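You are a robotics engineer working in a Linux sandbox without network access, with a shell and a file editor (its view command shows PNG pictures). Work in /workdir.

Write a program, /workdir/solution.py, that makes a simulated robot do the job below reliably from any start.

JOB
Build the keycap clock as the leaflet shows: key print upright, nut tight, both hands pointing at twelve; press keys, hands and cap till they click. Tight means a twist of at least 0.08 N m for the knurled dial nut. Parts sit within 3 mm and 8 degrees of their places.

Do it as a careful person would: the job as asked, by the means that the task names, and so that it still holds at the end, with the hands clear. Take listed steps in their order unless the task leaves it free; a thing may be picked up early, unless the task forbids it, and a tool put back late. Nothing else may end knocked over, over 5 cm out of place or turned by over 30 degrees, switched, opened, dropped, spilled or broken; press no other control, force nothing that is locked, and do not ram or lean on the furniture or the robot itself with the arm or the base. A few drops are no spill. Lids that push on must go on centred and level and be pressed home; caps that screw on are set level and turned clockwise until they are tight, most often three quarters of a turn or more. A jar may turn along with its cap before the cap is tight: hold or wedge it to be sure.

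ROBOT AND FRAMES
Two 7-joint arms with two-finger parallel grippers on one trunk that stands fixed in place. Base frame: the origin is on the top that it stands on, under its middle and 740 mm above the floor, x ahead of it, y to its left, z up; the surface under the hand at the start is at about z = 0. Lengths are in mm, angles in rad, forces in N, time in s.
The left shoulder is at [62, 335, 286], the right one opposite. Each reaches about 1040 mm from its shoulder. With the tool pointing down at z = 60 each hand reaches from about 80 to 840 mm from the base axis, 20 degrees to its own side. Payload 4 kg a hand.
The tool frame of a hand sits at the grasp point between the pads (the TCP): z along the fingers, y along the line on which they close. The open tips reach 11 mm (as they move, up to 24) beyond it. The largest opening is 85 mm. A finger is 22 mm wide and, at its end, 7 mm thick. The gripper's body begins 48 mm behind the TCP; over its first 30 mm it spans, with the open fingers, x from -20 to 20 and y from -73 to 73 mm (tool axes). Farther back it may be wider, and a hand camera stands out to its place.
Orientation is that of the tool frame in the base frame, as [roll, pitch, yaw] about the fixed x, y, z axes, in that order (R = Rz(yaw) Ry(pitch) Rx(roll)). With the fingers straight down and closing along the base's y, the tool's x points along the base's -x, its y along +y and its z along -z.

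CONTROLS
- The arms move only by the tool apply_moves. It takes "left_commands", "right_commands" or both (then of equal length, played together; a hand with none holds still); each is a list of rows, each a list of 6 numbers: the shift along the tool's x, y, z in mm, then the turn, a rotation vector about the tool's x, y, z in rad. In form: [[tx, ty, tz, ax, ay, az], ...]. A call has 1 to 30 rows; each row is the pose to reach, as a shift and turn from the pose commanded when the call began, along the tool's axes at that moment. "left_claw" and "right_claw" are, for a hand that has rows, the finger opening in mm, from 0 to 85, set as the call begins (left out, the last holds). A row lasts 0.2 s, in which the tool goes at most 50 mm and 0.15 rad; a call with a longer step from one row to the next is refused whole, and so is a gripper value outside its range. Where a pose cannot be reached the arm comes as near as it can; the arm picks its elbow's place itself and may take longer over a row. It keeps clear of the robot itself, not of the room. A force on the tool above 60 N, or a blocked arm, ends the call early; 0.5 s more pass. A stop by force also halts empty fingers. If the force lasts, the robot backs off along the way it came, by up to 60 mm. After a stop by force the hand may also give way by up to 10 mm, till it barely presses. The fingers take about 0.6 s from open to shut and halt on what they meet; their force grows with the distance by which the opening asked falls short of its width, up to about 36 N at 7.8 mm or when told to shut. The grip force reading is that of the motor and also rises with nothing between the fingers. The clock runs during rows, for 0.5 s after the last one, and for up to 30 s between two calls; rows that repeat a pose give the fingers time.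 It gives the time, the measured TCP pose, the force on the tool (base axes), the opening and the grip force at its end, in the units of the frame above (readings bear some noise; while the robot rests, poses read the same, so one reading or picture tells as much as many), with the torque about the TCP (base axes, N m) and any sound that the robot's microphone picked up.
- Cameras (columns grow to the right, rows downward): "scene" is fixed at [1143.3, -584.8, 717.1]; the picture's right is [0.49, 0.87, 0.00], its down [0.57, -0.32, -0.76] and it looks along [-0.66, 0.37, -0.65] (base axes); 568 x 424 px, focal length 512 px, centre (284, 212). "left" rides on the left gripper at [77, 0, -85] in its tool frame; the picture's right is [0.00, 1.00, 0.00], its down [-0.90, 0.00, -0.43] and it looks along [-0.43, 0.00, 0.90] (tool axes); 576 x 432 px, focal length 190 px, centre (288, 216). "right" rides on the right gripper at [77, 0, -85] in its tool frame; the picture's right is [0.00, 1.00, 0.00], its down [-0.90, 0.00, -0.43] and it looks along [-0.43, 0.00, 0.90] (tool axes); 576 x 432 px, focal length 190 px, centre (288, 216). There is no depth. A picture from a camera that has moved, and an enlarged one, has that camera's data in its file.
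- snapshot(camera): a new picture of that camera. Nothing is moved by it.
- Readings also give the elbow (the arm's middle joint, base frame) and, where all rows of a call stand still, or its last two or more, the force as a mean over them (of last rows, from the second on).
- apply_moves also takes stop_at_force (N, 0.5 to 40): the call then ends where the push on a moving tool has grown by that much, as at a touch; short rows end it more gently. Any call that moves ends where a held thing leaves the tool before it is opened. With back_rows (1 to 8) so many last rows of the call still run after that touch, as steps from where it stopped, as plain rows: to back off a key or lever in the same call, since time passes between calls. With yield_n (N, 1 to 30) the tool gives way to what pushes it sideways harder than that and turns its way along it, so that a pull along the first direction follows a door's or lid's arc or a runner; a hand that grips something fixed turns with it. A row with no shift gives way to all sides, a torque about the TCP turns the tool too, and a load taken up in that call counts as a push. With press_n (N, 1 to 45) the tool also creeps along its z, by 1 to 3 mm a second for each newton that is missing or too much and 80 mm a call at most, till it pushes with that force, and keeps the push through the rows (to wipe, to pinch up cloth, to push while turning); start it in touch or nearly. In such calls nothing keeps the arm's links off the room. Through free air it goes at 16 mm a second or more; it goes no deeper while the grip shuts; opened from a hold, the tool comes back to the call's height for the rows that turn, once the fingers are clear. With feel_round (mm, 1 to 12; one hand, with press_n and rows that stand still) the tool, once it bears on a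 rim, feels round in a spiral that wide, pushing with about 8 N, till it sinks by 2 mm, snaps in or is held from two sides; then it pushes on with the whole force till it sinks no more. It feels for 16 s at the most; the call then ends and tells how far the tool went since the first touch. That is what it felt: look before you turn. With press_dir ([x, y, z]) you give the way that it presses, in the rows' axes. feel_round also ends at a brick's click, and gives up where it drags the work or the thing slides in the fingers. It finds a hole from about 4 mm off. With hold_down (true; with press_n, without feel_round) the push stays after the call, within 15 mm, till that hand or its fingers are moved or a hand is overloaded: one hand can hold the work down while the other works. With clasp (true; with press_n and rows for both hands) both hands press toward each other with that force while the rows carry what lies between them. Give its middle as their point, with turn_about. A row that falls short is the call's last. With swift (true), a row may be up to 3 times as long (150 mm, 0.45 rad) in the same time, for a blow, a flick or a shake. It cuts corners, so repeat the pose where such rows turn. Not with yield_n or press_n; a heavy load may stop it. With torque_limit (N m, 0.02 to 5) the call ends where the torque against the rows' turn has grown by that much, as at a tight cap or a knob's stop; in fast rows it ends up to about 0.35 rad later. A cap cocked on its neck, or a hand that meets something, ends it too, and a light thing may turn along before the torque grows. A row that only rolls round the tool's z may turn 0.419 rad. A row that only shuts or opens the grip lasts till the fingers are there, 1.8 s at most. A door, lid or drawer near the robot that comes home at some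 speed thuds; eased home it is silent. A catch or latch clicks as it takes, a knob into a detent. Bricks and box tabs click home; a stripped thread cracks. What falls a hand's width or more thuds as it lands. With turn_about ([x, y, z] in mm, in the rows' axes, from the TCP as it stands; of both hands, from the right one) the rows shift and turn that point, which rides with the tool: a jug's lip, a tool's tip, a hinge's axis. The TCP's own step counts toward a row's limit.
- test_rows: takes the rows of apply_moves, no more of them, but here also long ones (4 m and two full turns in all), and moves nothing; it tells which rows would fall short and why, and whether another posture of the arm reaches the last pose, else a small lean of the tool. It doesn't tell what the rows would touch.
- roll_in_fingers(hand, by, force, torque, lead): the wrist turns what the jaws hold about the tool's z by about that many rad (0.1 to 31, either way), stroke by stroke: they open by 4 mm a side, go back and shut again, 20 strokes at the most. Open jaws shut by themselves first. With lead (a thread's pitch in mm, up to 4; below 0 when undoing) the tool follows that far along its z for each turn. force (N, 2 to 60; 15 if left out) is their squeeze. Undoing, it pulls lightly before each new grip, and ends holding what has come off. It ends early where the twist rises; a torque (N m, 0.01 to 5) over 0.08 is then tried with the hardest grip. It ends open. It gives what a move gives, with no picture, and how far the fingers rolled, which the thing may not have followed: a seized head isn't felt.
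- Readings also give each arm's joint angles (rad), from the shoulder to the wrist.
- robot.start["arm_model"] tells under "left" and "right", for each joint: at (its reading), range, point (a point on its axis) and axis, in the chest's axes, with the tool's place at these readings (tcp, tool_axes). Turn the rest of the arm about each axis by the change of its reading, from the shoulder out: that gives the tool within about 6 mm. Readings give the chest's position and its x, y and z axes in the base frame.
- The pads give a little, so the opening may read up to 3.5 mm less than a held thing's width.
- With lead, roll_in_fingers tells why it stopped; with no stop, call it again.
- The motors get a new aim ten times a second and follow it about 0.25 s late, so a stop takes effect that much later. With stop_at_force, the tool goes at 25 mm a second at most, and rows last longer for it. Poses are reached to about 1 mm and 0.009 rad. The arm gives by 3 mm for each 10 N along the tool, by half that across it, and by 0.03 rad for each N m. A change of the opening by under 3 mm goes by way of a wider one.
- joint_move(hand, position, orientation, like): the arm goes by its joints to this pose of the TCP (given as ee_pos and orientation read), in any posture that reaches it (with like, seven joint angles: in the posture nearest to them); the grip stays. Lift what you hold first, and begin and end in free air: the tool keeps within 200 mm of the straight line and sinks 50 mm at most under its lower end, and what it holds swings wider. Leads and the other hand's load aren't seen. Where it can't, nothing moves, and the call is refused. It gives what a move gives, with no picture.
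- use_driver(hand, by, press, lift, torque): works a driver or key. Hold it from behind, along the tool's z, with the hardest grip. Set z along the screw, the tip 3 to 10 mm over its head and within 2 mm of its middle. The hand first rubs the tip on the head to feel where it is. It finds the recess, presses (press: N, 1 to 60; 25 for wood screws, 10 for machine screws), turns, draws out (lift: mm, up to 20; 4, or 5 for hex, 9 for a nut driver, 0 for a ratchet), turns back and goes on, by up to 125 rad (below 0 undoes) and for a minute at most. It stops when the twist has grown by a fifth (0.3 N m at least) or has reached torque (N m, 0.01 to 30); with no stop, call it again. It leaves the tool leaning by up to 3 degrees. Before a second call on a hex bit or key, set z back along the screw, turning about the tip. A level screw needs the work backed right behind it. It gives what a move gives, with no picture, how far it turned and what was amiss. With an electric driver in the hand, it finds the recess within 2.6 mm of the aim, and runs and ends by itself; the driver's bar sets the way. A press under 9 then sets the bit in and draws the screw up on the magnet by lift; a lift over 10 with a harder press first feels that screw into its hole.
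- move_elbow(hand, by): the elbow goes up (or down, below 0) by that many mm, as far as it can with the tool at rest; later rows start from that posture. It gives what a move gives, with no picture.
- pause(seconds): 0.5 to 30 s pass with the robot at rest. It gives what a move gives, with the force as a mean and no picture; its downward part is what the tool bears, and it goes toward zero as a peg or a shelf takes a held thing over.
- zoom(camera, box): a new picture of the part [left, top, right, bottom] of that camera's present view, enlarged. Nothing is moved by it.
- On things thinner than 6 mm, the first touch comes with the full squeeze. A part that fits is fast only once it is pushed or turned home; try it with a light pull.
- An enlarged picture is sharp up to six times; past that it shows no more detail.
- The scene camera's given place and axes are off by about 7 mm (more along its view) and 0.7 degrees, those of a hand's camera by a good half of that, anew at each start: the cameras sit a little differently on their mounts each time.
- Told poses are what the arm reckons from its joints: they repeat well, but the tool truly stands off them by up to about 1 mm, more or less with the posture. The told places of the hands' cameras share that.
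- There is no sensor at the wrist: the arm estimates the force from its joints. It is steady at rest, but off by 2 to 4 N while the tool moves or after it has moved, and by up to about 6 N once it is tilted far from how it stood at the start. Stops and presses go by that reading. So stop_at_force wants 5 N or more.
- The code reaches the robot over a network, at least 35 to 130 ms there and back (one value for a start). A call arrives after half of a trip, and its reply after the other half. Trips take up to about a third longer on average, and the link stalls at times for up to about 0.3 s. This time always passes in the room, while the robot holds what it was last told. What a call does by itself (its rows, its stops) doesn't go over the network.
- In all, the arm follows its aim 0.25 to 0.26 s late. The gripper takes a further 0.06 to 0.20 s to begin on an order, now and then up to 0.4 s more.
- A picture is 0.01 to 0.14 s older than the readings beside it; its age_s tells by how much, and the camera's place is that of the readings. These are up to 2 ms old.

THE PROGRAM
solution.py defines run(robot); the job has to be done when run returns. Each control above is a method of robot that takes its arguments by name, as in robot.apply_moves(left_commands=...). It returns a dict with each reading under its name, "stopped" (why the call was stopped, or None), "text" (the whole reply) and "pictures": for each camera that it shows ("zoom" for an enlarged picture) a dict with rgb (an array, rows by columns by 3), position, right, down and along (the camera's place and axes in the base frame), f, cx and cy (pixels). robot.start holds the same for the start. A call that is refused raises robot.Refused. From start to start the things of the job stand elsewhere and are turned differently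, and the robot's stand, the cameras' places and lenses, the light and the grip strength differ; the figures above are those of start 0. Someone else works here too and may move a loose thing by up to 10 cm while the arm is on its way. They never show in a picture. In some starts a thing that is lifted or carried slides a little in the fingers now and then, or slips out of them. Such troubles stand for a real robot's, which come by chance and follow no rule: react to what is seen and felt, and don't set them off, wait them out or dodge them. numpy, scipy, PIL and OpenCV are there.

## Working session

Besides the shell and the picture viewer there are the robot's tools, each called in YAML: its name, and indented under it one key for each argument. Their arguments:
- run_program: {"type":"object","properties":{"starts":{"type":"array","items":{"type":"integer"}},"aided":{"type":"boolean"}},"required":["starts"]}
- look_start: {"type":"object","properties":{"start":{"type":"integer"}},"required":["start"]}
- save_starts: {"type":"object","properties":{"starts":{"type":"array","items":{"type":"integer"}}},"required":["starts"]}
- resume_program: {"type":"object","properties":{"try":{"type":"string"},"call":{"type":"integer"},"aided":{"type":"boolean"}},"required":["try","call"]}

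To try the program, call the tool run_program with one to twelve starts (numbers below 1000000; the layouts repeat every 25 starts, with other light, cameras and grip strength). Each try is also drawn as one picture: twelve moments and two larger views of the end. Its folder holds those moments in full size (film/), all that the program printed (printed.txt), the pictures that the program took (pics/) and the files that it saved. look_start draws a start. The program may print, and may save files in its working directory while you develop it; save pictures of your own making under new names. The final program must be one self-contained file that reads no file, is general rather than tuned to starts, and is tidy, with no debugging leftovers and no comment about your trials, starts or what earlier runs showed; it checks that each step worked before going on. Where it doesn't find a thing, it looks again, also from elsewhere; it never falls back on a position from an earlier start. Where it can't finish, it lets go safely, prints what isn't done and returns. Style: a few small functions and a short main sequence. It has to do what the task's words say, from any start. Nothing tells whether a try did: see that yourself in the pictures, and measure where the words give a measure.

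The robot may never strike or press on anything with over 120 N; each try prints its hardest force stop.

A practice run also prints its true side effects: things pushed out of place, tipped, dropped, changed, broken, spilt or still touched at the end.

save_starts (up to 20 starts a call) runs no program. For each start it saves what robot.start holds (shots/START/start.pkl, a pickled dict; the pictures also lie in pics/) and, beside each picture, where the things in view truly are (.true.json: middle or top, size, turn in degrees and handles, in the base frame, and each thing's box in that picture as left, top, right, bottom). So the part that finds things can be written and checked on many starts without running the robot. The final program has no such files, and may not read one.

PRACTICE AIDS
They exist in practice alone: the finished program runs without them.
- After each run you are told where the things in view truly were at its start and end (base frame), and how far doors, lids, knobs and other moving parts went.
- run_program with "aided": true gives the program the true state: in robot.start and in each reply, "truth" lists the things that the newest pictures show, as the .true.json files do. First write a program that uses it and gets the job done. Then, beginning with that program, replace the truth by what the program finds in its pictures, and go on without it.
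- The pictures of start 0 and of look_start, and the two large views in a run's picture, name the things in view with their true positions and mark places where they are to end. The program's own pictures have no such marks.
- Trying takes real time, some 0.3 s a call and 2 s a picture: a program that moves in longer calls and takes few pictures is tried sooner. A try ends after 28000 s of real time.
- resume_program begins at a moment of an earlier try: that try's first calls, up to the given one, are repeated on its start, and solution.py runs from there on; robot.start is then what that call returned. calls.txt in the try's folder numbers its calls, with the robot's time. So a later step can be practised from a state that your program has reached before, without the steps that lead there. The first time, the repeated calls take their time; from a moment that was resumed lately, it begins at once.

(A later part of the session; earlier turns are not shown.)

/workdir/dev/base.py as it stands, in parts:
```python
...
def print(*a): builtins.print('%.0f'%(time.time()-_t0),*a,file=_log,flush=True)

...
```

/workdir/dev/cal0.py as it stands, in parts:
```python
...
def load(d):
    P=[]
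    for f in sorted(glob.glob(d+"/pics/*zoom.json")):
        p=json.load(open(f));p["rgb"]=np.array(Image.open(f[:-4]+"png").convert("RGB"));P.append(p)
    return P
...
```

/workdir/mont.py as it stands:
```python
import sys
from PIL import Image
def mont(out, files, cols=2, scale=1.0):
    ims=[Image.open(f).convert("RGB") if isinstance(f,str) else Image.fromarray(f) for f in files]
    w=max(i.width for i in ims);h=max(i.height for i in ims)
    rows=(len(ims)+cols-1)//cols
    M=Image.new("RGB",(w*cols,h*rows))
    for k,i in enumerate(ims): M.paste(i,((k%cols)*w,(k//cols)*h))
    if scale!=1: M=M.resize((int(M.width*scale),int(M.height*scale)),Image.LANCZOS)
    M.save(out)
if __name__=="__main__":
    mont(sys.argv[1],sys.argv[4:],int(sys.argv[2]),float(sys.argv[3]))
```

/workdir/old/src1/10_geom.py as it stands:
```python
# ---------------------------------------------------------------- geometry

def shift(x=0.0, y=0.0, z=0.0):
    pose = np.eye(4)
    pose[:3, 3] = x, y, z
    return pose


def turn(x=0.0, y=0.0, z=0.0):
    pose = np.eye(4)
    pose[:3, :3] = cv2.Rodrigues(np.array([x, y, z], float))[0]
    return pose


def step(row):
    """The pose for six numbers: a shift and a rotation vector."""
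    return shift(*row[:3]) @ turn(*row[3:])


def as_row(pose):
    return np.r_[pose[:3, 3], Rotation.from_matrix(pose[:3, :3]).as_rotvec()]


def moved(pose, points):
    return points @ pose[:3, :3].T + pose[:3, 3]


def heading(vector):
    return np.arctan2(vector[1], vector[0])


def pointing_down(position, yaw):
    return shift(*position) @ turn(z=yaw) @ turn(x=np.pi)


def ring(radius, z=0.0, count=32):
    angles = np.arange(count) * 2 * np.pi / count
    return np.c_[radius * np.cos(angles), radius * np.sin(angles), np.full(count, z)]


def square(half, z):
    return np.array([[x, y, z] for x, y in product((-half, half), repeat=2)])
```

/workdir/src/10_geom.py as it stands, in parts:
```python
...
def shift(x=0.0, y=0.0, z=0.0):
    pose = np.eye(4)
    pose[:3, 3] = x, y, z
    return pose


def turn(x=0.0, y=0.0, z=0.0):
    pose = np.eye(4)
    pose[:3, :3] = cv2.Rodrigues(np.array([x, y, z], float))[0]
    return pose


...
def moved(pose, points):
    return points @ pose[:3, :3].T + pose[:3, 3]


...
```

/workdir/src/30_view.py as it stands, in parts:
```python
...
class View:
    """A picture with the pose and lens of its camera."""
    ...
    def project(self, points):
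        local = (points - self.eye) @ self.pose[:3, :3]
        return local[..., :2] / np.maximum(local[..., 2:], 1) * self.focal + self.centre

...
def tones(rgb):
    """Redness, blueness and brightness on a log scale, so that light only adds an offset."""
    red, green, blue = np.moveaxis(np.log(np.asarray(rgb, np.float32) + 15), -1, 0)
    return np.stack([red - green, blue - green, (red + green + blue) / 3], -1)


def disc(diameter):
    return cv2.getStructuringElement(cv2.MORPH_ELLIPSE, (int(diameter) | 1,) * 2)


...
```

```bash
cd /workdir && for d in runs/019_start*; do grep "fit confirm" $d/log.txt | tail -1 | sed -E 's/^ *[0-9]+ //; s/ +/ /g'; done; grep -h "search_pose (minute" runs/019_start*/log.txt | sed -E 's/^ *[0-9]+ //; s/ +/ /g'; ./lg 019 9 390 420 | grep -E "likel|search|fit pick"; python - <<'EOF'
import glob,pickle,numpy as np
from mont import mont
ims=[]
for d in sorted(glob.glob("runs/019_start*")):
    f=sorted(glob.glob(d+"/pics/*zoom.png"),key=lambda f:int(f.split("/")[-1].split("_")[0]));ims+=[f[-2]]
    o=[x for x in pickle.load(open(d+"/out.pkl","rb"))[1] if x[1] in("confirm","set_on_thread")]
    print(*["%.1f"%np.linalg.norm((a-b)[:2,3]) for _,_,a,b,_ in o])
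mont("tmp/a.png",ims,3,.75)
EOF
```

```text
#642 fit confirm [497.9 -194.0 60.9 | yaw 5.5 tilt 0.0] 0.73 d [ 0.36 -0.06 0. 0. 0. 0.29] ([501.0, -176.0, 48.0], -12.0, 0)
#699 fit confirm [527.6 -131.8 61.4 | yaw -88.3 tilt 0.0] 0.69 d [-0.17 0.13 0. 0. 0. 0.23] ([545.0, -136.0, 48.0], -101.0, 0)
#651 fit confirm [530.2 -144.4 61.3 | yaw -4.2 tilt 0.0] 0.74 d [0.12 0.33 0. 0. 0. 0.05] ([532.0, -127.0, 48.0], -7.0, 0)
#674 fit confirm [523.4 -152.7 61.8 | yaw -3.9 tilt 0.0] 0.85 d [0.12 0.11 0. 0. 0. 0.01] ([525.0, -134.0, 48.0], -4.0, 0)
#674 fit confirm [523.3 -143.2 61.0 | yaw -20.7 tilt 0.0] 0.74 d [-0.07 0.14 0. 0. 0. -0.22] ([526.0, -125.0, 48.0], -8.0, 0)
#715 fit confirm [526.4 -153.6 60.9 | yaw -4.1 tilt 0.0] 0.76 d [0.17 0.24 0. 0. 0. 0.02] ([527.0, -137.0, 48.0], -5.0, 0)
#576 search_pose (minute hand,[716.66 -38.83 14.73],(-,-)) -> ([718.6 -38.5 8.6 | yaw 161.0 tilt 1.4],0.70)
#634 search_pose (minute hand,[731.25 -98.65 15.25],(-,-)) -> ([728.9 -96.1 9.7 | yaw -74.6 tilt 0.5],0.86)
#586 search_pose (minute hand,[669.7 -56.61 15.08],(-,-)) -> ([667.2 -55.2 8.6 | yaw -94.4 tilt 0.2],0.93)
#622 search_pose (minute hand,[714.85 -61.62 15.57],(-,-)) -> ([716.2 -62.6 9.2 | yaw 31.1 tilt 1.3],0.95)
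#609 search_pose (minute hand,[ 699.39 -112.19 14.84],(-,-)) -> ([700.9 -114.2 8.7 | yaw 0.0 tilt 2.1],0.87)
#646 search_pose (minute hand,[ 698.18 -102.53 14.7 ],(-,-)) -> ([696.9 -99.2 8.4 | yaw 175.8 tilt 0.4],0.94)
#391 likeliest_place (key F11) -> [477.97 54.34 6. ]
#399 search_pose (key F11,[477.97 54.34 6. ],(-)) -> ([470.0 59.2 16.0 | yaw 87.5 tilt 173.8],0.41)
#408 likeliest_place (key F11) -> [ 773.66 -258.6 14.7 ]
#413 search_pose (key F11,[ 773.66 -258.6 14.7 ],(-)) -> ([768.6 -254.8 8.5 | yaw 48.4 tilt 0.5],0.87)
#416 fit pick [768.5 -255.2 8.7 | yaw 0.0 tilt 0.0] 0.88 d [-0.1 -0.35 0. 0. 0. 0. ] ([768.0, -256.0, 16.0], -41.0, 0)
0.3 0.6 0.3 0.8 0.3 0.5 0.2 0.3 0.1 0.8 0.3 0.6 0.3 0.1 0.4 0.6 0.4
0.7 0.3 0.5 0.5 0.3 0.6 0.6 0.6 0.5 0.5 0.2 0.3 0.5 0.3 0.2 0.4 0.2
0.4 0.2 0.5 1.4 0.2 0.5 0.2 0.4 0.4 0.5 0.2 0.7 1.0 0.6 0.2 0.1 0.3
0.5 0.2 0.3 0.5 0.5 0.1 0.3 0.2 0.2 0.4 0.2 0.1 0.5 0.5 0.2 0.2 0.2
1.0 0.4 0.7 0.6 0.2 0.9 0.1 1.3 0.5 0.2 0.5 0.2 0.1 0.4 0.1 0.4 0.1 0.2
0.1 0.5 0.4 0.7 0.5 0.7 0.2 0.1 0.3 0.6 0.3 0.5 1.2 0.3 0.0 0.2 0.3
```

View /workdir/tmp/a.png

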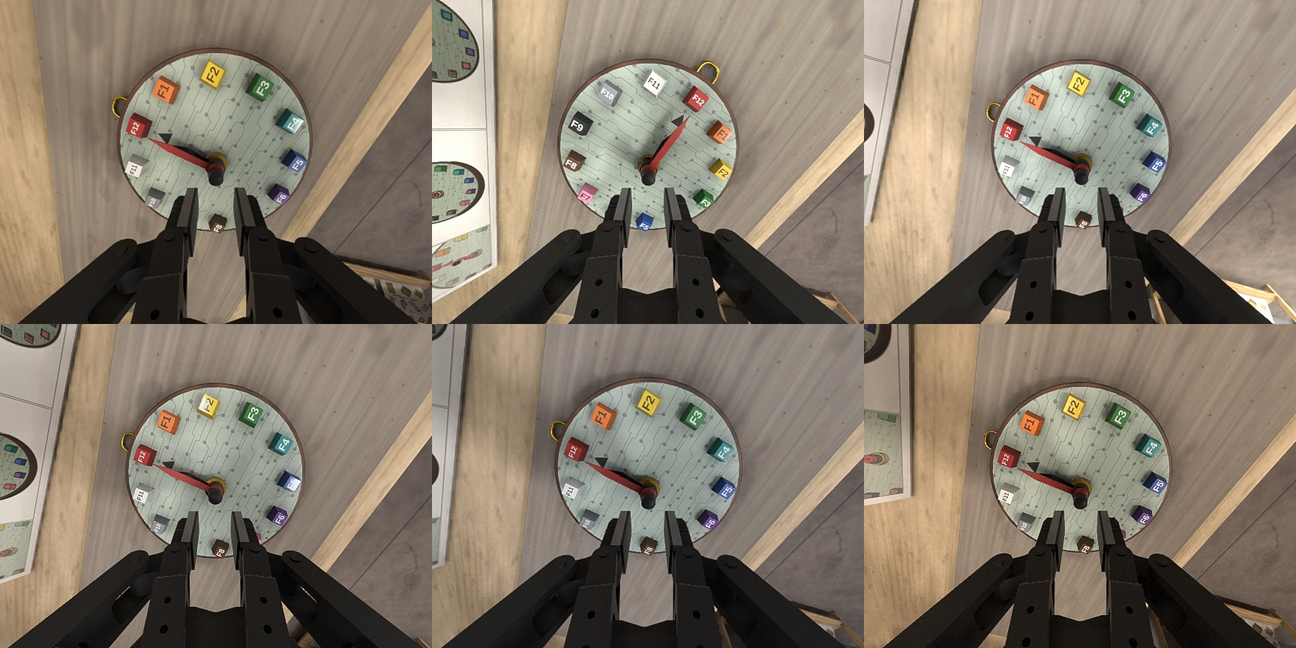

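```bash
cd /workdir && cat > dev/t4.py <<'EOF'
from off import *
for s in range(12):
    st=pickle.load(open(f"shots/{s}/start.pkl","rb"));v=View(st["pictures"]["scene"])
    t=tones(v.rgb);m=np.uint8((t[...,2]>np.percentile(t[...,2],85))&(abs(t[...,1]-t[...,0])<0.33));m[:,:330]=0;m[230:]=0
    m=cv2.morphologyEx(m,cv2.MORPH_CLOSE,disc(3))
    c=max(cv2.findContours(m,cv2.RETR_EXTERNAL,cv2.CHAIN_APPROX_NONE)[0],key=lambda c:cv2.contourArea(cv2.convexHull(c)))
    q=cv2.approxPolyDP(cv2.convexHull(c),8,True)[:,0].astype(float)
    if len(q)!=4: print(s,len(q));continue
    q=q[[ (q@[1,-.1]).argmin(),(q@[0,1]).argmax(),(q@[1,0]).argmax(),(q@[0,1]).argmin()]]
    def pts(x): return moved(shift(x[0],x[1],0)@turn(z=x[2])@turn(x=x[3]),np.array([[-x[4],0,0],[x[4],0,0],[x[4],x[5],0],[-x[4],x[5],0]]))
    r=least_squares(lambda x:(v.project(pts(x))-q).ravel(),[400,60,0,1.1,200,280]);print(s,r.x,np.degrees(r.x[2:4]),abs(r.fun).max().round(1))
EOF
python dev/t4.py; ./lg 019 9 391 401 | cut -c1-120
```

```text
0 6
1 5
2 [404.92  39.43  -0.06   1.12 199.57 302.28] [-3.35 64.12] 1.6
3 5
4 7
5 5
6 5
7 6
8 6
9 5
10 [429.29  58.83   0.04   1.05 214.1  300.96] [ 2.22 60.17] 1.1
11 [390.75  58.59  -0.02   1.09 208.34 304.52] [-0.97 62.7 ] 1.4
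#391 fit track_dial [523.1 -157.5 32.7 | yaw -0.6 tilt 0.0] 0.77 d [1.1 0.57 0. 0. 0. 0. ] ([522.0, -149.0, 38.0], 0.0, 
#391 likeliest_place (key F11) -> [477.97 54.34 6. ]
#392 10 {c30.0} t 556.3 [478.4, 54.7, 149.4] F [2.1, -1.0, -1.0] M -0.16 w 30.4 
#393 3 {c30.0} t 557.5 [478.0, 54.1, 90.8] F [1.8, 0.0, -0.3] M 0.07 w 30.4 
#395 3 {c30.0} t 558.8 [478.4, 54.2, 162.1] F [2.7, 1.4, -0.4] M -0.04 w 30.4 
#396 20 {c30.0} t 563.4 [478.1, 53.9, 161.1] F [0.9, 1.0, 0.8] M -0.09 w 30.4 
#397 3 {c30.0} t 564.6 [478.3, 53.6, 160.7] F [1.4, -0.2, -1.2] M -0.08 w 30.4 
#398 3 {c30.0} t 565.8 [477.5, 55.1, 90.8] F [0.9, 0.9, -2.7] M 0.16 w 30.4 
#399 search_pose (key F11,[477.97 54.34 6. ],(-)) -> ([470.0 59.2 16.0 | yaw 87.5 tilt 173.8],0.41)
#399 SETBACK in inspect (key F11,[477.97 54.34 6. ]) it was not found
#400 1 {c42.4} t 567.5 [477.6, 55.0, 91.1] F [0.6, 1.1, -1.9] M 0.11 w 42.4 
#401 2 {} t 568.5 [477.8, 55.0, 126.4] F [3.1, 0.5, -0.8] M -0.18 w 42.4 
```

```bash
cd /workdir && ls && wc -l src/*.py dev/*.py && cat src/00_head.py src/10_geom.py src/20_parts.py
```

```text
dev
lg
log.txt
mont.py
old
pics
runs
shots
sm
solution.py
src
start0
tmp
   25 src/00_head.py
   51 src/10_geom.py
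   93 src/20_parts.py
  101 src/30_view.py
   76 src/40_find.py
   56 src/42_pose.py
   33 src/44_print.py
  112 src/46_map.py
  139 src/50_arm.py
  101 src/60_grasp.py
  303 src/70_build.py
   77 dev/base.py
   63 dev/cal0.py
   20 dev/collect.py
   30 dev/collect2.py
   28 dev/e1.py
   34 dev/e2.py
   21 dev/e3.py
   33 dev/e4.py
   31 dev/e5.py
   16 dev/e6.py
   24 dev/e7.py
    4 dev/ed.py
   57 dev/harness.py
   52 dev/meas.py
    9 dev/meas2.py
   30 dev/off.py
   10 dev/scores.py
   20 dev/t1.py
   20 dev/t2.py
   23 dev/t3.py
   11 dev/t4.py
    7 dev/t5.py
   18 dev/x.py
 1728 total
"""Builds the keycap clock with the right arm, guided by its hand camera.

Lengths are in mm, angles in rad. A pose is a 4 x 4 matrix in the base frame. The frame of a part
sits under its middle, with z up and y toward twelve o'clock.
"""
from contextlib import suppress
from dataclasses import dataclass
from functools import cache
from itertools import pairwise, product
from operator import itemgetter

import cv2
import numpy as np
from numpy.lib.stride_tricks import sliding_window_view
from numpy.linalg import inv, norm
from scipy import ndimage
from scipy.optimize import least_squares
from scipy.spatial import ConvexHull
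from scipy.spatial.transform import Rotation


class Setback(Exception):
    """A step did not work this time."""


# ---------------------------------------------------------------- geometry

UP = np.array([0.0, 0.0, 1.0])


def shift(x=0.0, y=0.0, z=0.0):
    pose = np.eye(4)
    pose[:3, 3] = x, y, z
    return pose


def turn(x=0.0, y=0.0, z=0.0):
    pose = np.eye(4)
    pose[:3, :3] = cv2.Rodrigues(np.array([x, y, z], float))[0]
    return pose


def step(row):
    """The pose for six numbers: a shift and a rotation vector."""
    return shift(*row[:3]) @ turn(*row[3:])


def as_row(pose):
    return np.r_[pose[:3, 3], Rotation.from_matrix(pose[:3, :3]).as_rotvec()]


def moved(pose, points):
    return points @ pose[:3, :3].T + pose[:3, 3]


def heading(vector):
    return np.arctan2(vector[1], vector[0])


def tilt(pose):
    return np.arccos(np.clip(pose[2, 2], -1, 1))


def pointing_down(position, yaw):
    return shift(*position) @ turn(z=yaw) @ turn(x=np.pi)


def ring(radius, z=0.0, count=32):
    angles = np.arange(count) * 2 * np.pi / count
    return np.c_[radius * np.cos(angles), radius * np.sin(angles), np.full(count, z)]


def square(half, z):
    return np.array([[half, half, z], [-half, half, z], [-half, -half, z], [half, -half, z]], float)



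# ---------------------------------------------------------------- shapes of the kit

def edge(a, b, normals):
    """A row for each mm of an edge: the point, the edge's direction, the normals of its two faces."""
    count = int(norm(b - a) + 0.9)
    return [[a + (i + 0.5) / count * (b - a), (b - a) / count, *normals] for i in range(count)]


def solid(*layers):
    """The edges of the convex solid around some layers of corners."""
    hull, rows = ConvexHull(np.concatenate(layers)), []
    for (face, corner), other in np.ndenumerate(hull.neighbors):
        normals = hull.equations[[face, other], :3]
        if face < other and normals[0] @ normals[1] < 0.999:
            rows += edge(*hull.points[np.delete(hull.simplices[face], corner)], normals)
    return np.array(rows)


def outline(corners, facing=1):
    """The edges of a level figure that shows from above (1) or from below (-1)."""
    normals = [[0, 0, facing], [0, 0, 0]]
    return np.concatenate([edge(a, b, normals) for a, b in zip(corners, np.roll(corners, 1, 0))])


def reframed(shape, pose):
    return shape @ pose[:3, :3].T + np.r_[[pose[:3, 3]], np.zeros((3, 3))]


def hub(radius, bore):
    return np.r_[solid(ring(radius), ring(radius, 8.4)), outline(ring(bore, 8.4))]


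def clock_hand(radius, bore, root, belly, length):
    half = np.array([[root, radius, 1.2], [belly, 0.69 * length, 1.2], [0, length, 1.2]])
    sides = [edge(*side[i:i + 2], [UP, -UP]) for side in (half, half * [-1, 1, 1]) for i in (0, 1)]
    return np.concatenate([hub(radius, bore)] + sides)


@dataclass(eq=False)
class Part:
    name: str
    kind: str
    shape: np.ndarray
    looks: tuple  # from afar: its tones against the board, half width and reach
    seat: tuple  # its place in the dial's frame
    width: float
    height: float

    @property
    def points(self):
        return self.shape[:, 0]

    def middle(self, pose):
        return moved(pose, UP * self.height / 2)


def keycap(hour, colour):
    seat = (80 * np.sin(hour * np.pi / 6), 80 * np.cos(hour * np.pi / 6), 0)
    shape = np.r_[solid(square(8.95, 0), square(6.6, 13)), outline(square(7, 0), -1)]
    return Part(f"key F{hour}", "key", shape, (*colour, 9.5, 14), seat, 18, 13)


KEY_COLOURS = {
    "orange": (0.46, -0.48, -0.4), "yellow": (0.06, -0.89, -0.35), "green": (-0.57, -0.41, -0.8),
    "teal": (-0.75, 0.09, -0.55), "blue": (-0.26, 0.49, -0.4), "purple": (0.19, 0.54, -0.55),
    "pink": (0.32, 0.24, -0.1), "brown": (0.21, -0.15, -0.9), "black": (-0.06, 0.09, -0.9),
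    "grey": (-0.09, 0.1, -0.05), "white": (-0.08, 0.08, 0.3), "red": (0.78, 0.02, -0.6)}
KEYS = [keycap(hour, colour) for hour, colour in enumerate(KEY_COLOURS.values(), 1)]
NUT = Part("dial nut", "nut", hub(11.6, 4.2), (0.15, -0.7, -0.25, 13, 15), (0, 0, 0), 23.2, 8.4)
HOUR_HAND = Part("hour hand", "hand", clock_hand(9, 3.2, 3.3, 5.1, 46),
                 (-0.06, 0.1, -0.9, 8, 38), (0, 0, 10.2), 18, 8.4)
MINUTE_HAND = Part("minute hand", "hand", clock_hand(7.5, 2.2, 3, 3.5, 66),
                   (0.84, 0.03, -0.4, 8, 57), (0, 0, 19.2), 15, 8.4)
CAP = Part("cap", "cap", solid(ring(6.55), ring(6.55, 9), ring(3.5, 10.2), [[0, 0, 10.7]]),
           (-0.06, 0.1, -0.85, 5.5, 9.5), (0, 0, 28.2), 13, 10)
PARTS = KEYS + [NUT, HOUR_HAND, MINUTE_HAND, CAP]  # in the leaflet's order

FACE_RADIUS, DIAL_THICKNESS = 96.0, 24.0
TWELVE_MARK = np.array([[-6.5, 50.8, 0], [6.5, 50.8, 0], [0, 63.1, 0]])
FACE = np.r_[outline(ring(FACE_RADIUS, count=120))[::2], outline(TWELVE_MARK)]
STUB = solid(square(5.5, 0), square(5.5, 4.5))
THREAD = 6  # its length, and the nut's turns on it
SPINDLE_TOP = 33.5
SPINDLE = np.r_[ring(4), ring(2, SPINDLE_TOP)]
HANGER = square(13, -DIAL_THICKNESS) + [0, 108, 3]


def fixtures(fitted):
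    """Points around each thing that stands on the dial's face."""
    stubs = [STUB[:, 0] + key.seat for key in KEYS if key not in fitted]
    return stubs + [part.points + part.seat for part in fitted] + [SPINDLE]
```

```bash
cd /workdir && cat src/30_view.py src/40_find.py
```

```text
# ---------------------------------------------------------------- pictures

class View:
    """A picture with the pose and lens of its camera."""

    def __init__(self, picture, mount_error=np.eye(4)):
        told = shift(*picture["position"])
        axes = np.array([picture["right"], picture["down"], picture["along"]]).T
        told[:3, :3] = Rotation.from_matrix(axes).as_matrix()
        self.pose = told @ mount_error
        self.eye = self.pose[:3, 3]
        self.rgb = np.asarray(picture["rgb"], np.uint8)
        self.focal, self.centre = picture["f"], np.array([picture["cx"], picture["cy"]]) - 0.5

    def project(self, points):
        local = (points - self.eye) @ self.pose[:3, :3]
        return local[..., :2] / np.maximum(local[..., 2:], 1) * self.focal + self.centre

    def covers(self, pixels, border=0):
        return ((pixels >= border) & (pixels <= np.array(self.rgb.shape[1::-1]) - 1 - border)).all(-1)

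    def colours(self, points):
        """The colours seen at a two-dimensional array of points."""
        return sample(self.rgb, self.project(points))


def sample(image, pixels):
    return cv2.remap(image, pixels.astype(np.float32), None, cv2.INTER_LINEAR,
                     borderMode=cv2.BORDER_REPLICATE)


def grid(xs, ys, z):
    return np.stack(np.meshgrid(xs, ys, [z]), -1)[:, :, 0].astype(float)


def tones(rgb):
    """Redness, blueness and brightness on a log scale, so that light only adds an offset."""
    red, green, blue = np.moveaxis(np.log(np.asarray(rgb, np.float32) + 15), -1, 0)
    return np.stack([red - green, blue - green, (red + green + blue) / 3], -1)


def disc(diameter):
    return cv2.getStructuringElement(cv2.MORPH_ELLIPSE, (int(diameter) | 1,) * 2)


def visible_edges(shape, pose, view):
    """The points on a shape's edges that show in the view, their pixels and their normals there."""
    eye = moved(inv(pose), view.eye)
    first, second = (((eye - shape[:, 0]) * shape[:, i]).sum(1) > 0 for i in (2, 3))
    sharp = (shape[:, 2] * shape[:, 3]).sum(1) < 0.7
    shape = shape[(first != second) | (first & sharp)]
    pixels = view.project(moved(pose, shape[:, 0]))
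    along = view.project(moved(pose, shape[:, 0] + shape[:, 1])) - pixels
    return shape[:, 0], pixels, along[:, ::-1] * [1, -1] / (norm(along, axis=1, keepdims=True) + 1e-9)


def match_edges(shape, pose, view, reach):
    """For each point on a shape's edges: the sharpest step in colour across it, within reach."""
    points, pixels, normals = visible_edges(shape, pose, view)
    offsets = np.arange(-reach - 1, reach + 1.01, 0.25)
    across = pixels[:, None] + normals[:, None] * offsets[:, None]
    sideways = (normals[:, ::-1] * [1, -1])[:, None]
    image = np.sqrt(view.rgb.astype(np.float32))
    profile = np.mean([sample(image, across + k * sideways) for k in range(-3, 4)], axis=0)
    steps = norm(profile[:, 8:] - profile[:, :-8], axis=2)
    offsets = offsets[4:-4]
    best = (steps * (1 - 0.4 * (offsets / reach) ** 4)).argmax(1)
    weights = np.clip(steps.max(1) / 0.5 - 0.3, 0, 1) * view.covers(pixels, 3)
    return points, normals, pixels + normals * offsets[best, None], weights


def edge_misses(pose, view, match):
    points, normals, found, _ = match
    return ((view.project(moved(pose, points)) - found) * normals).sum(1)


def fit_edges(shape, pose, views, reaches=(6, 3, 2), free=range(6)):
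    """Moves a shape onto the edges in the views. Gives its pose and the share of edges that fit."""
    def varied(change):
        row = np.zeros(6)
        row[list(free)] = change
        return pose @ step(row * [1, 1, 1, 0.05, 0.05, 0.05])

    def residuals(change):
        trial = varied(change)
        return np.concatenate([0.3 * change] + [m[3] * edge_misses(trial, v, m) for v, m in pairs])

    for reach in reaches:
        pairs = [(view, match_edges(shape, pose, view, reach)) for view in views]
        pose = varied(least_squares(residuals, np.zeros(len(free)), loss="cauchy",
                                    f_scale=reach / 3, ftol=1e-4).x)
    pairs = [(view, match_edges(shape, pose, view, 5)) for view in views]
    fits = [(m[3] * (abs(edge_misses(pose, v, m)) < 1.8))[v.covers(m[2])] for v, m in pairs]
    return pose, np.concatenate(fits + [np.zeros(5)]).mean()



def fit_turned(shape, pose, angles, views, free):
    """The best of the fits that begin at a pose turned by each of some angles."""
    fits = [fit_edges(shape, pose @ turn(z=angle), views, (10, 5, 2), free) for angle in angles]
    return max(fits, key=itemgetter(1))

# ---------------------------------------------------------------- finding things

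XS, YS = np.arange(60.0, 1000.0), np.arange(-440.0, 150.0)  # the bench as a map, 1 px to the mm


def spot_face(view, height):
    """The rough middle of the dial's face: a bright disc in a dark rim."""
    slopes = np.array(np.gradient(tones(view.colours(grid(XS, YS, height)))[..., 2]))
    slopes /= norm(slopes, axis=0) + 0.05
    spokes = np.mgrid[-110:111, -110:111]
    peaks = []
    for radius in FACE_RADIUS + np.arange(-9, 10, 1.5):
        on_rim = abs(norm(spokes, axis=0) - radius) < 1
        votes = sum(cv2.filter2D(slope, -1, -spoke / radius * on_rim) for slope, spoke in zip(slopes, spokes))
        peaks.append((votes.max() / on_rim.sum(), radius, cv2.minMaxLoc(votes)[3]))
    _, radius, (column, row) = max(peaks)
    return view.eye + ([XS[column], YS[row], height] - view.eye) * FACE_RADIUS / radius


def mark_contrast(view, dial, hidden):
    """How dark the place of the mark at twelve is against its surroundings, bar a hidden share of them."""
    probes = TWELVE_MARK.mean(0) + np.array([ring(2.5), ring(11)])
    inside, around = tones(view.colours(moved(dial, probes)))[..., 2]
    return np.quantile(around, hidden) - inside.mean()


def spot_dial(view, height, hidden=0.25):
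    """The dial's rough pose, turned by the dark mark at twelve."""
    middle = shift(*spot_face(view, height))
    poses = [middle @ turn(z=yaw) for yaw in np.radians(range(360))]
    contrast = np.array([mark_contrast(view, pose, hidden) for pose in poses])
    if contrast.max() < 0.4:
        raise Setback("the dial is not in sight")
    return poses[ndimage.gaussian_filter1d(contrast, 2, mode="wrap").argmax()]


def dial_shape(fitted):
    hours = [reframed(key.shape if key in fitted else STUB, shift(*key.seat))[::2] for key in KEYS]
    return np.concatenate([FACE] + hours)


def track_dial(guess, views, fitted, angles=(0,)):
    """The dial's exact pose, which has to be close to the guess."""
    dial, score = fit_turned(dial_shape(fitted), guess, angles, views, free=(0, 1, 5))
    if score < 0.45:
        raise Setback("the dial is not where it was")
    return dial


def find_dial(last, view, fitted):
    """The dial's pose from a view of the whole bench, whether or not it has been moved."""
    with suppress(Setback):
        dial = track_dial(last, [view], fitted)
        if norm(dial - last) < 4 and mark_contrast(view, dial, 0.7) > 0.3:
            return dial
    rough = spot_dial(view, last[2, 3], 0.7)
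    return track_dial(shift(z=last[2, 3] - rough[2, 3]) @ rough, [view], fitted, (-0.1, 0, 0.1))


def calibrate(views, height):
    """How the camera sits off its told place, and the dial's pose, from several views of the dial."""
    def residuals(x):
        dial = shift(*x[6:9]) @ turn(z=x[9])
        return np.concatenate([m[3] * edge_misses(v.pose @ inv(v.pose @ step(x[:6])) @ dial, v, m)
                               for v, m in zip(views, matches)])

    shape = dial_shape([])
    fits = [fit_edges(shape, spot_dial(view, height), [view], (10, 6, 3, 2)) for view in views]
    matches = [match_edges(shape, pose, view, 2) for (pose, _), view in zip(fits, views)]
    start = np.r_[np.zeros(6), fits[0][0][:3, 3], heading(fits[0][0][:, 0])]
    found = least_squares(residuals, start, loss="cauchy", x_scale="jac")
    if min(score for _, score in fits) < 0.5 or np.percentile(abs(found.fun), 90) > 2.5:
        raise Setback("the views of the dial do not agree")
    return step(found.x[:6]), shift(*found.x[6:9]) @ turn(z=found.x[9])
```

```bash
cd /workdir && cat src/42_pose.py src/44_print.py src/46_map.py
```

```text
def lying_ways(part):
    """Groups of Euler angles (ZXZ, degrees) for the ways a part may lie, upright first."""
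    if part.kind == "hand":
        return [product(range(0, 360, 2), [0], [0]), product(range(0, 360, 3), [90], (-96, 96)),
                product(range(0, 360, 3), range(-48, 49, 8), [0]),
                product(range(0, 360, 3), range(132, 229, 8), [0])]
    if part.kind == "key":
        return [product(range(0, 90, 5), [0], [0]), product(range(0, 90, 5), [180], [0]),
                product(range(0, 360, 5), [100], [0]),
                product(range(0, 360, 20), (15, 28, 41), range(0, 90, 10))]
    return [[(0, 0, 0)], product(range(0, 360, 10), (20, 40, 90, 160), [0])]


def edge_windows(view, reach):
    """For 8 directions and every third pixel: how plainly edges run through the pixels around it."""
    image = cv2.GaussianBlur(np.sqrt(view.rgb.astype(np.float32)), (0, 0), 1.5)
    down, right = np.gradient(image, axis=(0, 1))
    steps = np.array([norm(x * right + y * down, axis=2) for x, y, _ in ring(1, count=16)[:8]])
    plain = np.maximum(steps - 2 * np.roll(steps, 4, 0), 0) / (steps.max(0) + 0.15)
    plain = ndimage.gaussian_filter(plain, (0, 1.5, 1.5))[:, ::3, ::3]
    return sliding_window_view(np.pad(plain, [(0, 0)] + 2 * [(reach, reach)]), (2 * reach + 1,) * 2, (1, 2))


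def search_pose(part, near, views, reach=28):
    """Tries all ways of lying around a point. Gives the pose that fits the views best, and its score."""
    offsets = np.mgrid[-13:13:0.7, -13:13:0.7, -10:10:1.0].reshape(3, -1).T
    cells = [np.clip(np.rint((v.project(near + offsets) - v.project(near)) / 3), -reach, reach) for v in views]
    cells = [(cell + reach).astype(int) @ [1, 2 * reach + 1] for cell in cells]
    windows = [edge_windows(view, reach) for view in views]

    def best_place(angles):
        rotation = Rotation.from_euler("ZXZ", angles, degrees=True).as_rotvec()
        pose, votes = step(np.r_[near, rotation]) @ shift(z=-part.height / 2), 0
        for view, window, cell in zip(views, windows, cells):
            _, pixels, normals = visible_edges(part.shape[::2], pose, view)
            seen = view.covers(pixels, 3)
            column, row = np.rint(pixels[seen].T / 3).astype(int)
            way = np.rint(heading(normals[seen].T) * 8 / np.pi).astype(int) % 8
            votes = votes + window[way, row, column].sum(0).ravel()[cell] / len(seen)
        return votes.max(), shift(*offsets[votes.argmax()]) @ pose

    starts = [max(map(best_place, group), key=itemgetter(0))[1] for group in lying_ways(part)]
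    fits = [fit_edges(part.shape, pose, views, (4, 3, 2)) for pose in starts]
    return max(fits, key=lambda fit: fit[1] + 0.04 * (tilt(fit[0]) < 0.06))



def settled(part, pose, floor):
    """A measured pose made level, and put on the floor under it, as far as it nearly is."""
    if part is NUT and pose[2, 2] < 0:
        pose = pose @ pointing_down(UP * part.height, 0)
    if tilt(pose) > 0.1 or np.ptp(part.points[:, :2] @ pose[2, :2]) > 3:
        return pose
    foot = floor if abs(pose[2, 3] - floor) < 3 else pose[2, 3]
    return shift(*part.middle(pose)[:2], foot) @ turn(z=heading(pose[:, 0]))

def glyph(character, width, height):
    canvas = np.zeros((160, 160), np.uint8)
    cv2.putText(canvas, character, (30, 120), cv2.FONT_HERSHEY_SIMPLEX, 4, 255, 17)
    if character == "1":
        cv2.line(canvas, (52, 120), (96, 120), 255, 15)
    left, top, wide, high = cv2.boundingRect(canvas)
    return cv2.resize(canvas[top:top + high, left:left + wide], (width, height), interpolation=cv2.INTER_AREA)


def legend(key):
    """What a key's print looks like, 5 px to the mm."""
    text = key.name.split()[-1]
    width, height, gap = (22, 32, 2) if len(text) == 2 else (16, 23, 1)
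    ink = np.hstack([np.pad(glyph(character, width, height), [(6, 6), (gap, gap)]) for character in text])
    return cv2.GaussianBlur(ink.astype(np.float32), (0, 0), 1.2)


def print_upright(key, pose, views):
    """Checks that the key bears its own print, and turns its frame so that the print is upright."""
    marks, readings = np.arange(-6.2, 6.21, 0.2), []
    for view, quarter in product(views, range(4)):
        turned = pose @ turn(z=quarter * np.pi / 2)
        light = view.colours(moved(turned, grid(marks, -marks, key.height))).astype(np.float32).mean(2)
        ink = cv2.GaussianBlur(light - np.median(light), (0, 0), 1)
        ink *= np.sign((ink[10:-10, 10:-10] ** 3).sum())
        matches = {other: cv2.matchTemplate(ink, legend(other), cv2.TM_CCOEFF_NORMED).max() for other in KEYS}
        readings.append((max(matches.values()), matches[key], turned))
    best, own, pose = max(readings, key=itemgetter(0))
    if own < max(0.68, best - 0.015):
        raise Setback("the print is not the expected one")
    return pose


def mosaic(views, height):
    """The tones of a level plane as a map, from overlapping pictures with different exposures."""
    plane = grid(XS, YS, height)
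    result = np.full(plane.shape, np.nan, np.float32)
    for view in views:
        tone, seen = tones(view.colours(plane)), view.covers(view.project(plane), 2)
        overlap = seen & np.isfinite(result[..., 0])
        offset = np.median((result - tone)[overlap], axis=0) if overlap.any() else 0
        result[seen & ~overlap] = tone[seen & ~overlap] + offset
    return result


def cells(points):
    return points[..., :2] - [XS[0], YS[0]]


def nearest_cells(points):
    index = np.clip(np.rint(cells(points)), 0, [len(XS) - 1, len(YS) - 1]).astype(int)
    return index[..., 1], index[..., 0]


def region(points):
    """The cells of the map within the convex hull of some points."""
    corners = cv2.convexHull(np.int32(16 * cells(points)))
    return cv2.fillConvexPoly(np.zeros((len(YS), len(XS)), np.uint8), corners, 1, shift=4) > 0


def opened(mask, diameter):
    return cv2.morphologyEx(np.uint8(mask), cv2.MORPH_OPEN, disc(diameter))


def find_board(tone, dial):
    """The board's cells: the rectangle in the colour that surrounds the dial."""
    around = region(moved(dial, ring(145))) & ~region(moved(dial, ring(125)))
    alike = norm((tone - np.nanmedian(tone[around], axis=0))[..., :2], axis=2) < 0.06
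    labels, _ = ndimage.label(opened(alike, 15))
    largest = np.bincount(labels[around & (labels > 0)], minlength=1).argmax()
    box = cv2.minAreaRect(np.float32(grid(XS, YS, 0)[labels == largest, :2]))
    return region(cv2.boxPoints(box))


class Bench:
    """What a look from above tells: the surfaces, the loose things on them, and how high all is."""

    def __init__(self, views, dial, fitted):
        self.eye, self.level = views[0].eye, dial[2, 3] - DIAL_THICKNESS
        tone = mosaic(views, self.level)
        self.board = find_board(tone, dial)
        self.tone = tone - np.nanmedian(tone[self.board], axis=0)
        odd = self.standing_out(dial, fitted)
        large = cv2.dilate(opened(odd, 45), disc(5)) > 0
        rim = np.pad(np.zeros_like(odd[2:-2, 2:-2]), 2, constant_values=True)
        small = opened(odd & ~large, 5) > 0
        self.loose = ndimage.binary_fill_holes(small & ~ndimage.binary_propagation(rim, mask=small))
        self.floor = np.where(region(moved(dial, ring(101))), dial[2, 3], self.board * self.level)
        leaflet = ndimage.distance_transform_edt(large & (YS[:, None] > dial[1, 3]) & (XS > 200))
        self.fixed = np.maximum(self.floor, np.minimum(2.5 * leaflet * ~self.board, 280))
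        for points in fixtures(fitted) + [HANGER]:
            self.fixed = np.maximum(self.fixed, region(moved(dial, points)) * moved(dial, points)[:, 2].max())

    def cast(self, points, height):
        """Where the lines of sight through some points meet a level plane."""
        return self.eye + (points - self.eye) * (height - self.eye[2]) / (points[..., 2:] - self.eye[2])

    def covered(self, pose, points, margin=0):
        return cv2.dilate(np.uint8(region(self.cast(moved(pose, points), self.level))), disc(2 * margin)) > 0

    def standing_out(self, dial, fitted):
        """The cells that show neither the table, the board nor the clock."""
        face = self.covered(dial, ring(FACE_RADIUS - 3))
        clock = self.covered(dial, np.r_[ring(101), ring(101, -DIAL_THICKNESS)], 2) & ~face
        for points in fixtures(fitted) + [TWELVE_MARK, HANGER]:
            clock |= self.covered(dial, points, 2)
        contrast = np.zeros(face.shape)
        for surface in (~self.board, self.board, face):
            change = self.tone[surface] - np.nanmedian(self.tone[surface], axis=0)
            contrast[surface] = np.fmin(norm(change / [0.2, 0.065, 0.75], axis=1), 1.8)
        odd = np.uint8(ndimage.gaussian_filter(contrast * ~clock, 1) > 0.95)
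        return cv2.morphologyEx(opened(odd, 3), cv2.MORPH_CLOSE, disc(5)) > 0

    def things(self):
        """The middle of each loose thing, with its looks."""
        depth = ndimage.gaussian_filter(ndimage.distance_transform_edt(self.loose), 1)
        labels, _ = ndimage.label(self.loose)
        for peak in map(tuple, np.argwhere((depth == ndimage.maximum_filter(depth, 19)) & (depth > 3.5))):
            patch = np.argwhere(labels == labels[peak])
            distances = norm(patch - peak, axis=1)
            core = self.tone[tuple(patch[distances < depth[peak]].T)]
            looks = *np.median(core[:, :2], 0), np.percentile(core[:, 2], 35), depth[peak], distances.max()
            y, x = patch[distances < 14].mean(0) + [YS[0], XS[0]]
            yield self.cast(np.array([x, y, self.level]), self.floor[peak] + 6), np.array(looks)

    def take_away(self, part, pose):
        self.loose = opened(self.loose & ~self.covered(pose, part.points, 5), 5) > 0

    def clearance(self, points):
        """How far the lowest of some points stays above whatever is under it."""
        under = nearest_cells(points)
        top = np.maximum(self.fixed[under], self.floor[under] + 16 * self.loose[under])
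        return (points[..., 2] - top).min(-1)

    def room(self):
        """For each cell of the board, how far it is from the next thing or edge."""
        return ndimage.distance_transform_edt((self.fixed == self.level) & ~self.loose)

    def free_spot(self, near):
        """A place on the board with room around it, where the tool can point straight down."""
        places = grid(XS, YS, self.level)
        awkward = np.maximum(abs(norm((places - SHOULDER)[..., :2], axis=2) - 490) - 130, 0)
        merit = np.minimum(self.room(), 45) - 0.3 * awkward - 0.02 * norm(places - near, axis=2)
        return places.reshape(-1, 3)[merit.argmax()]
```

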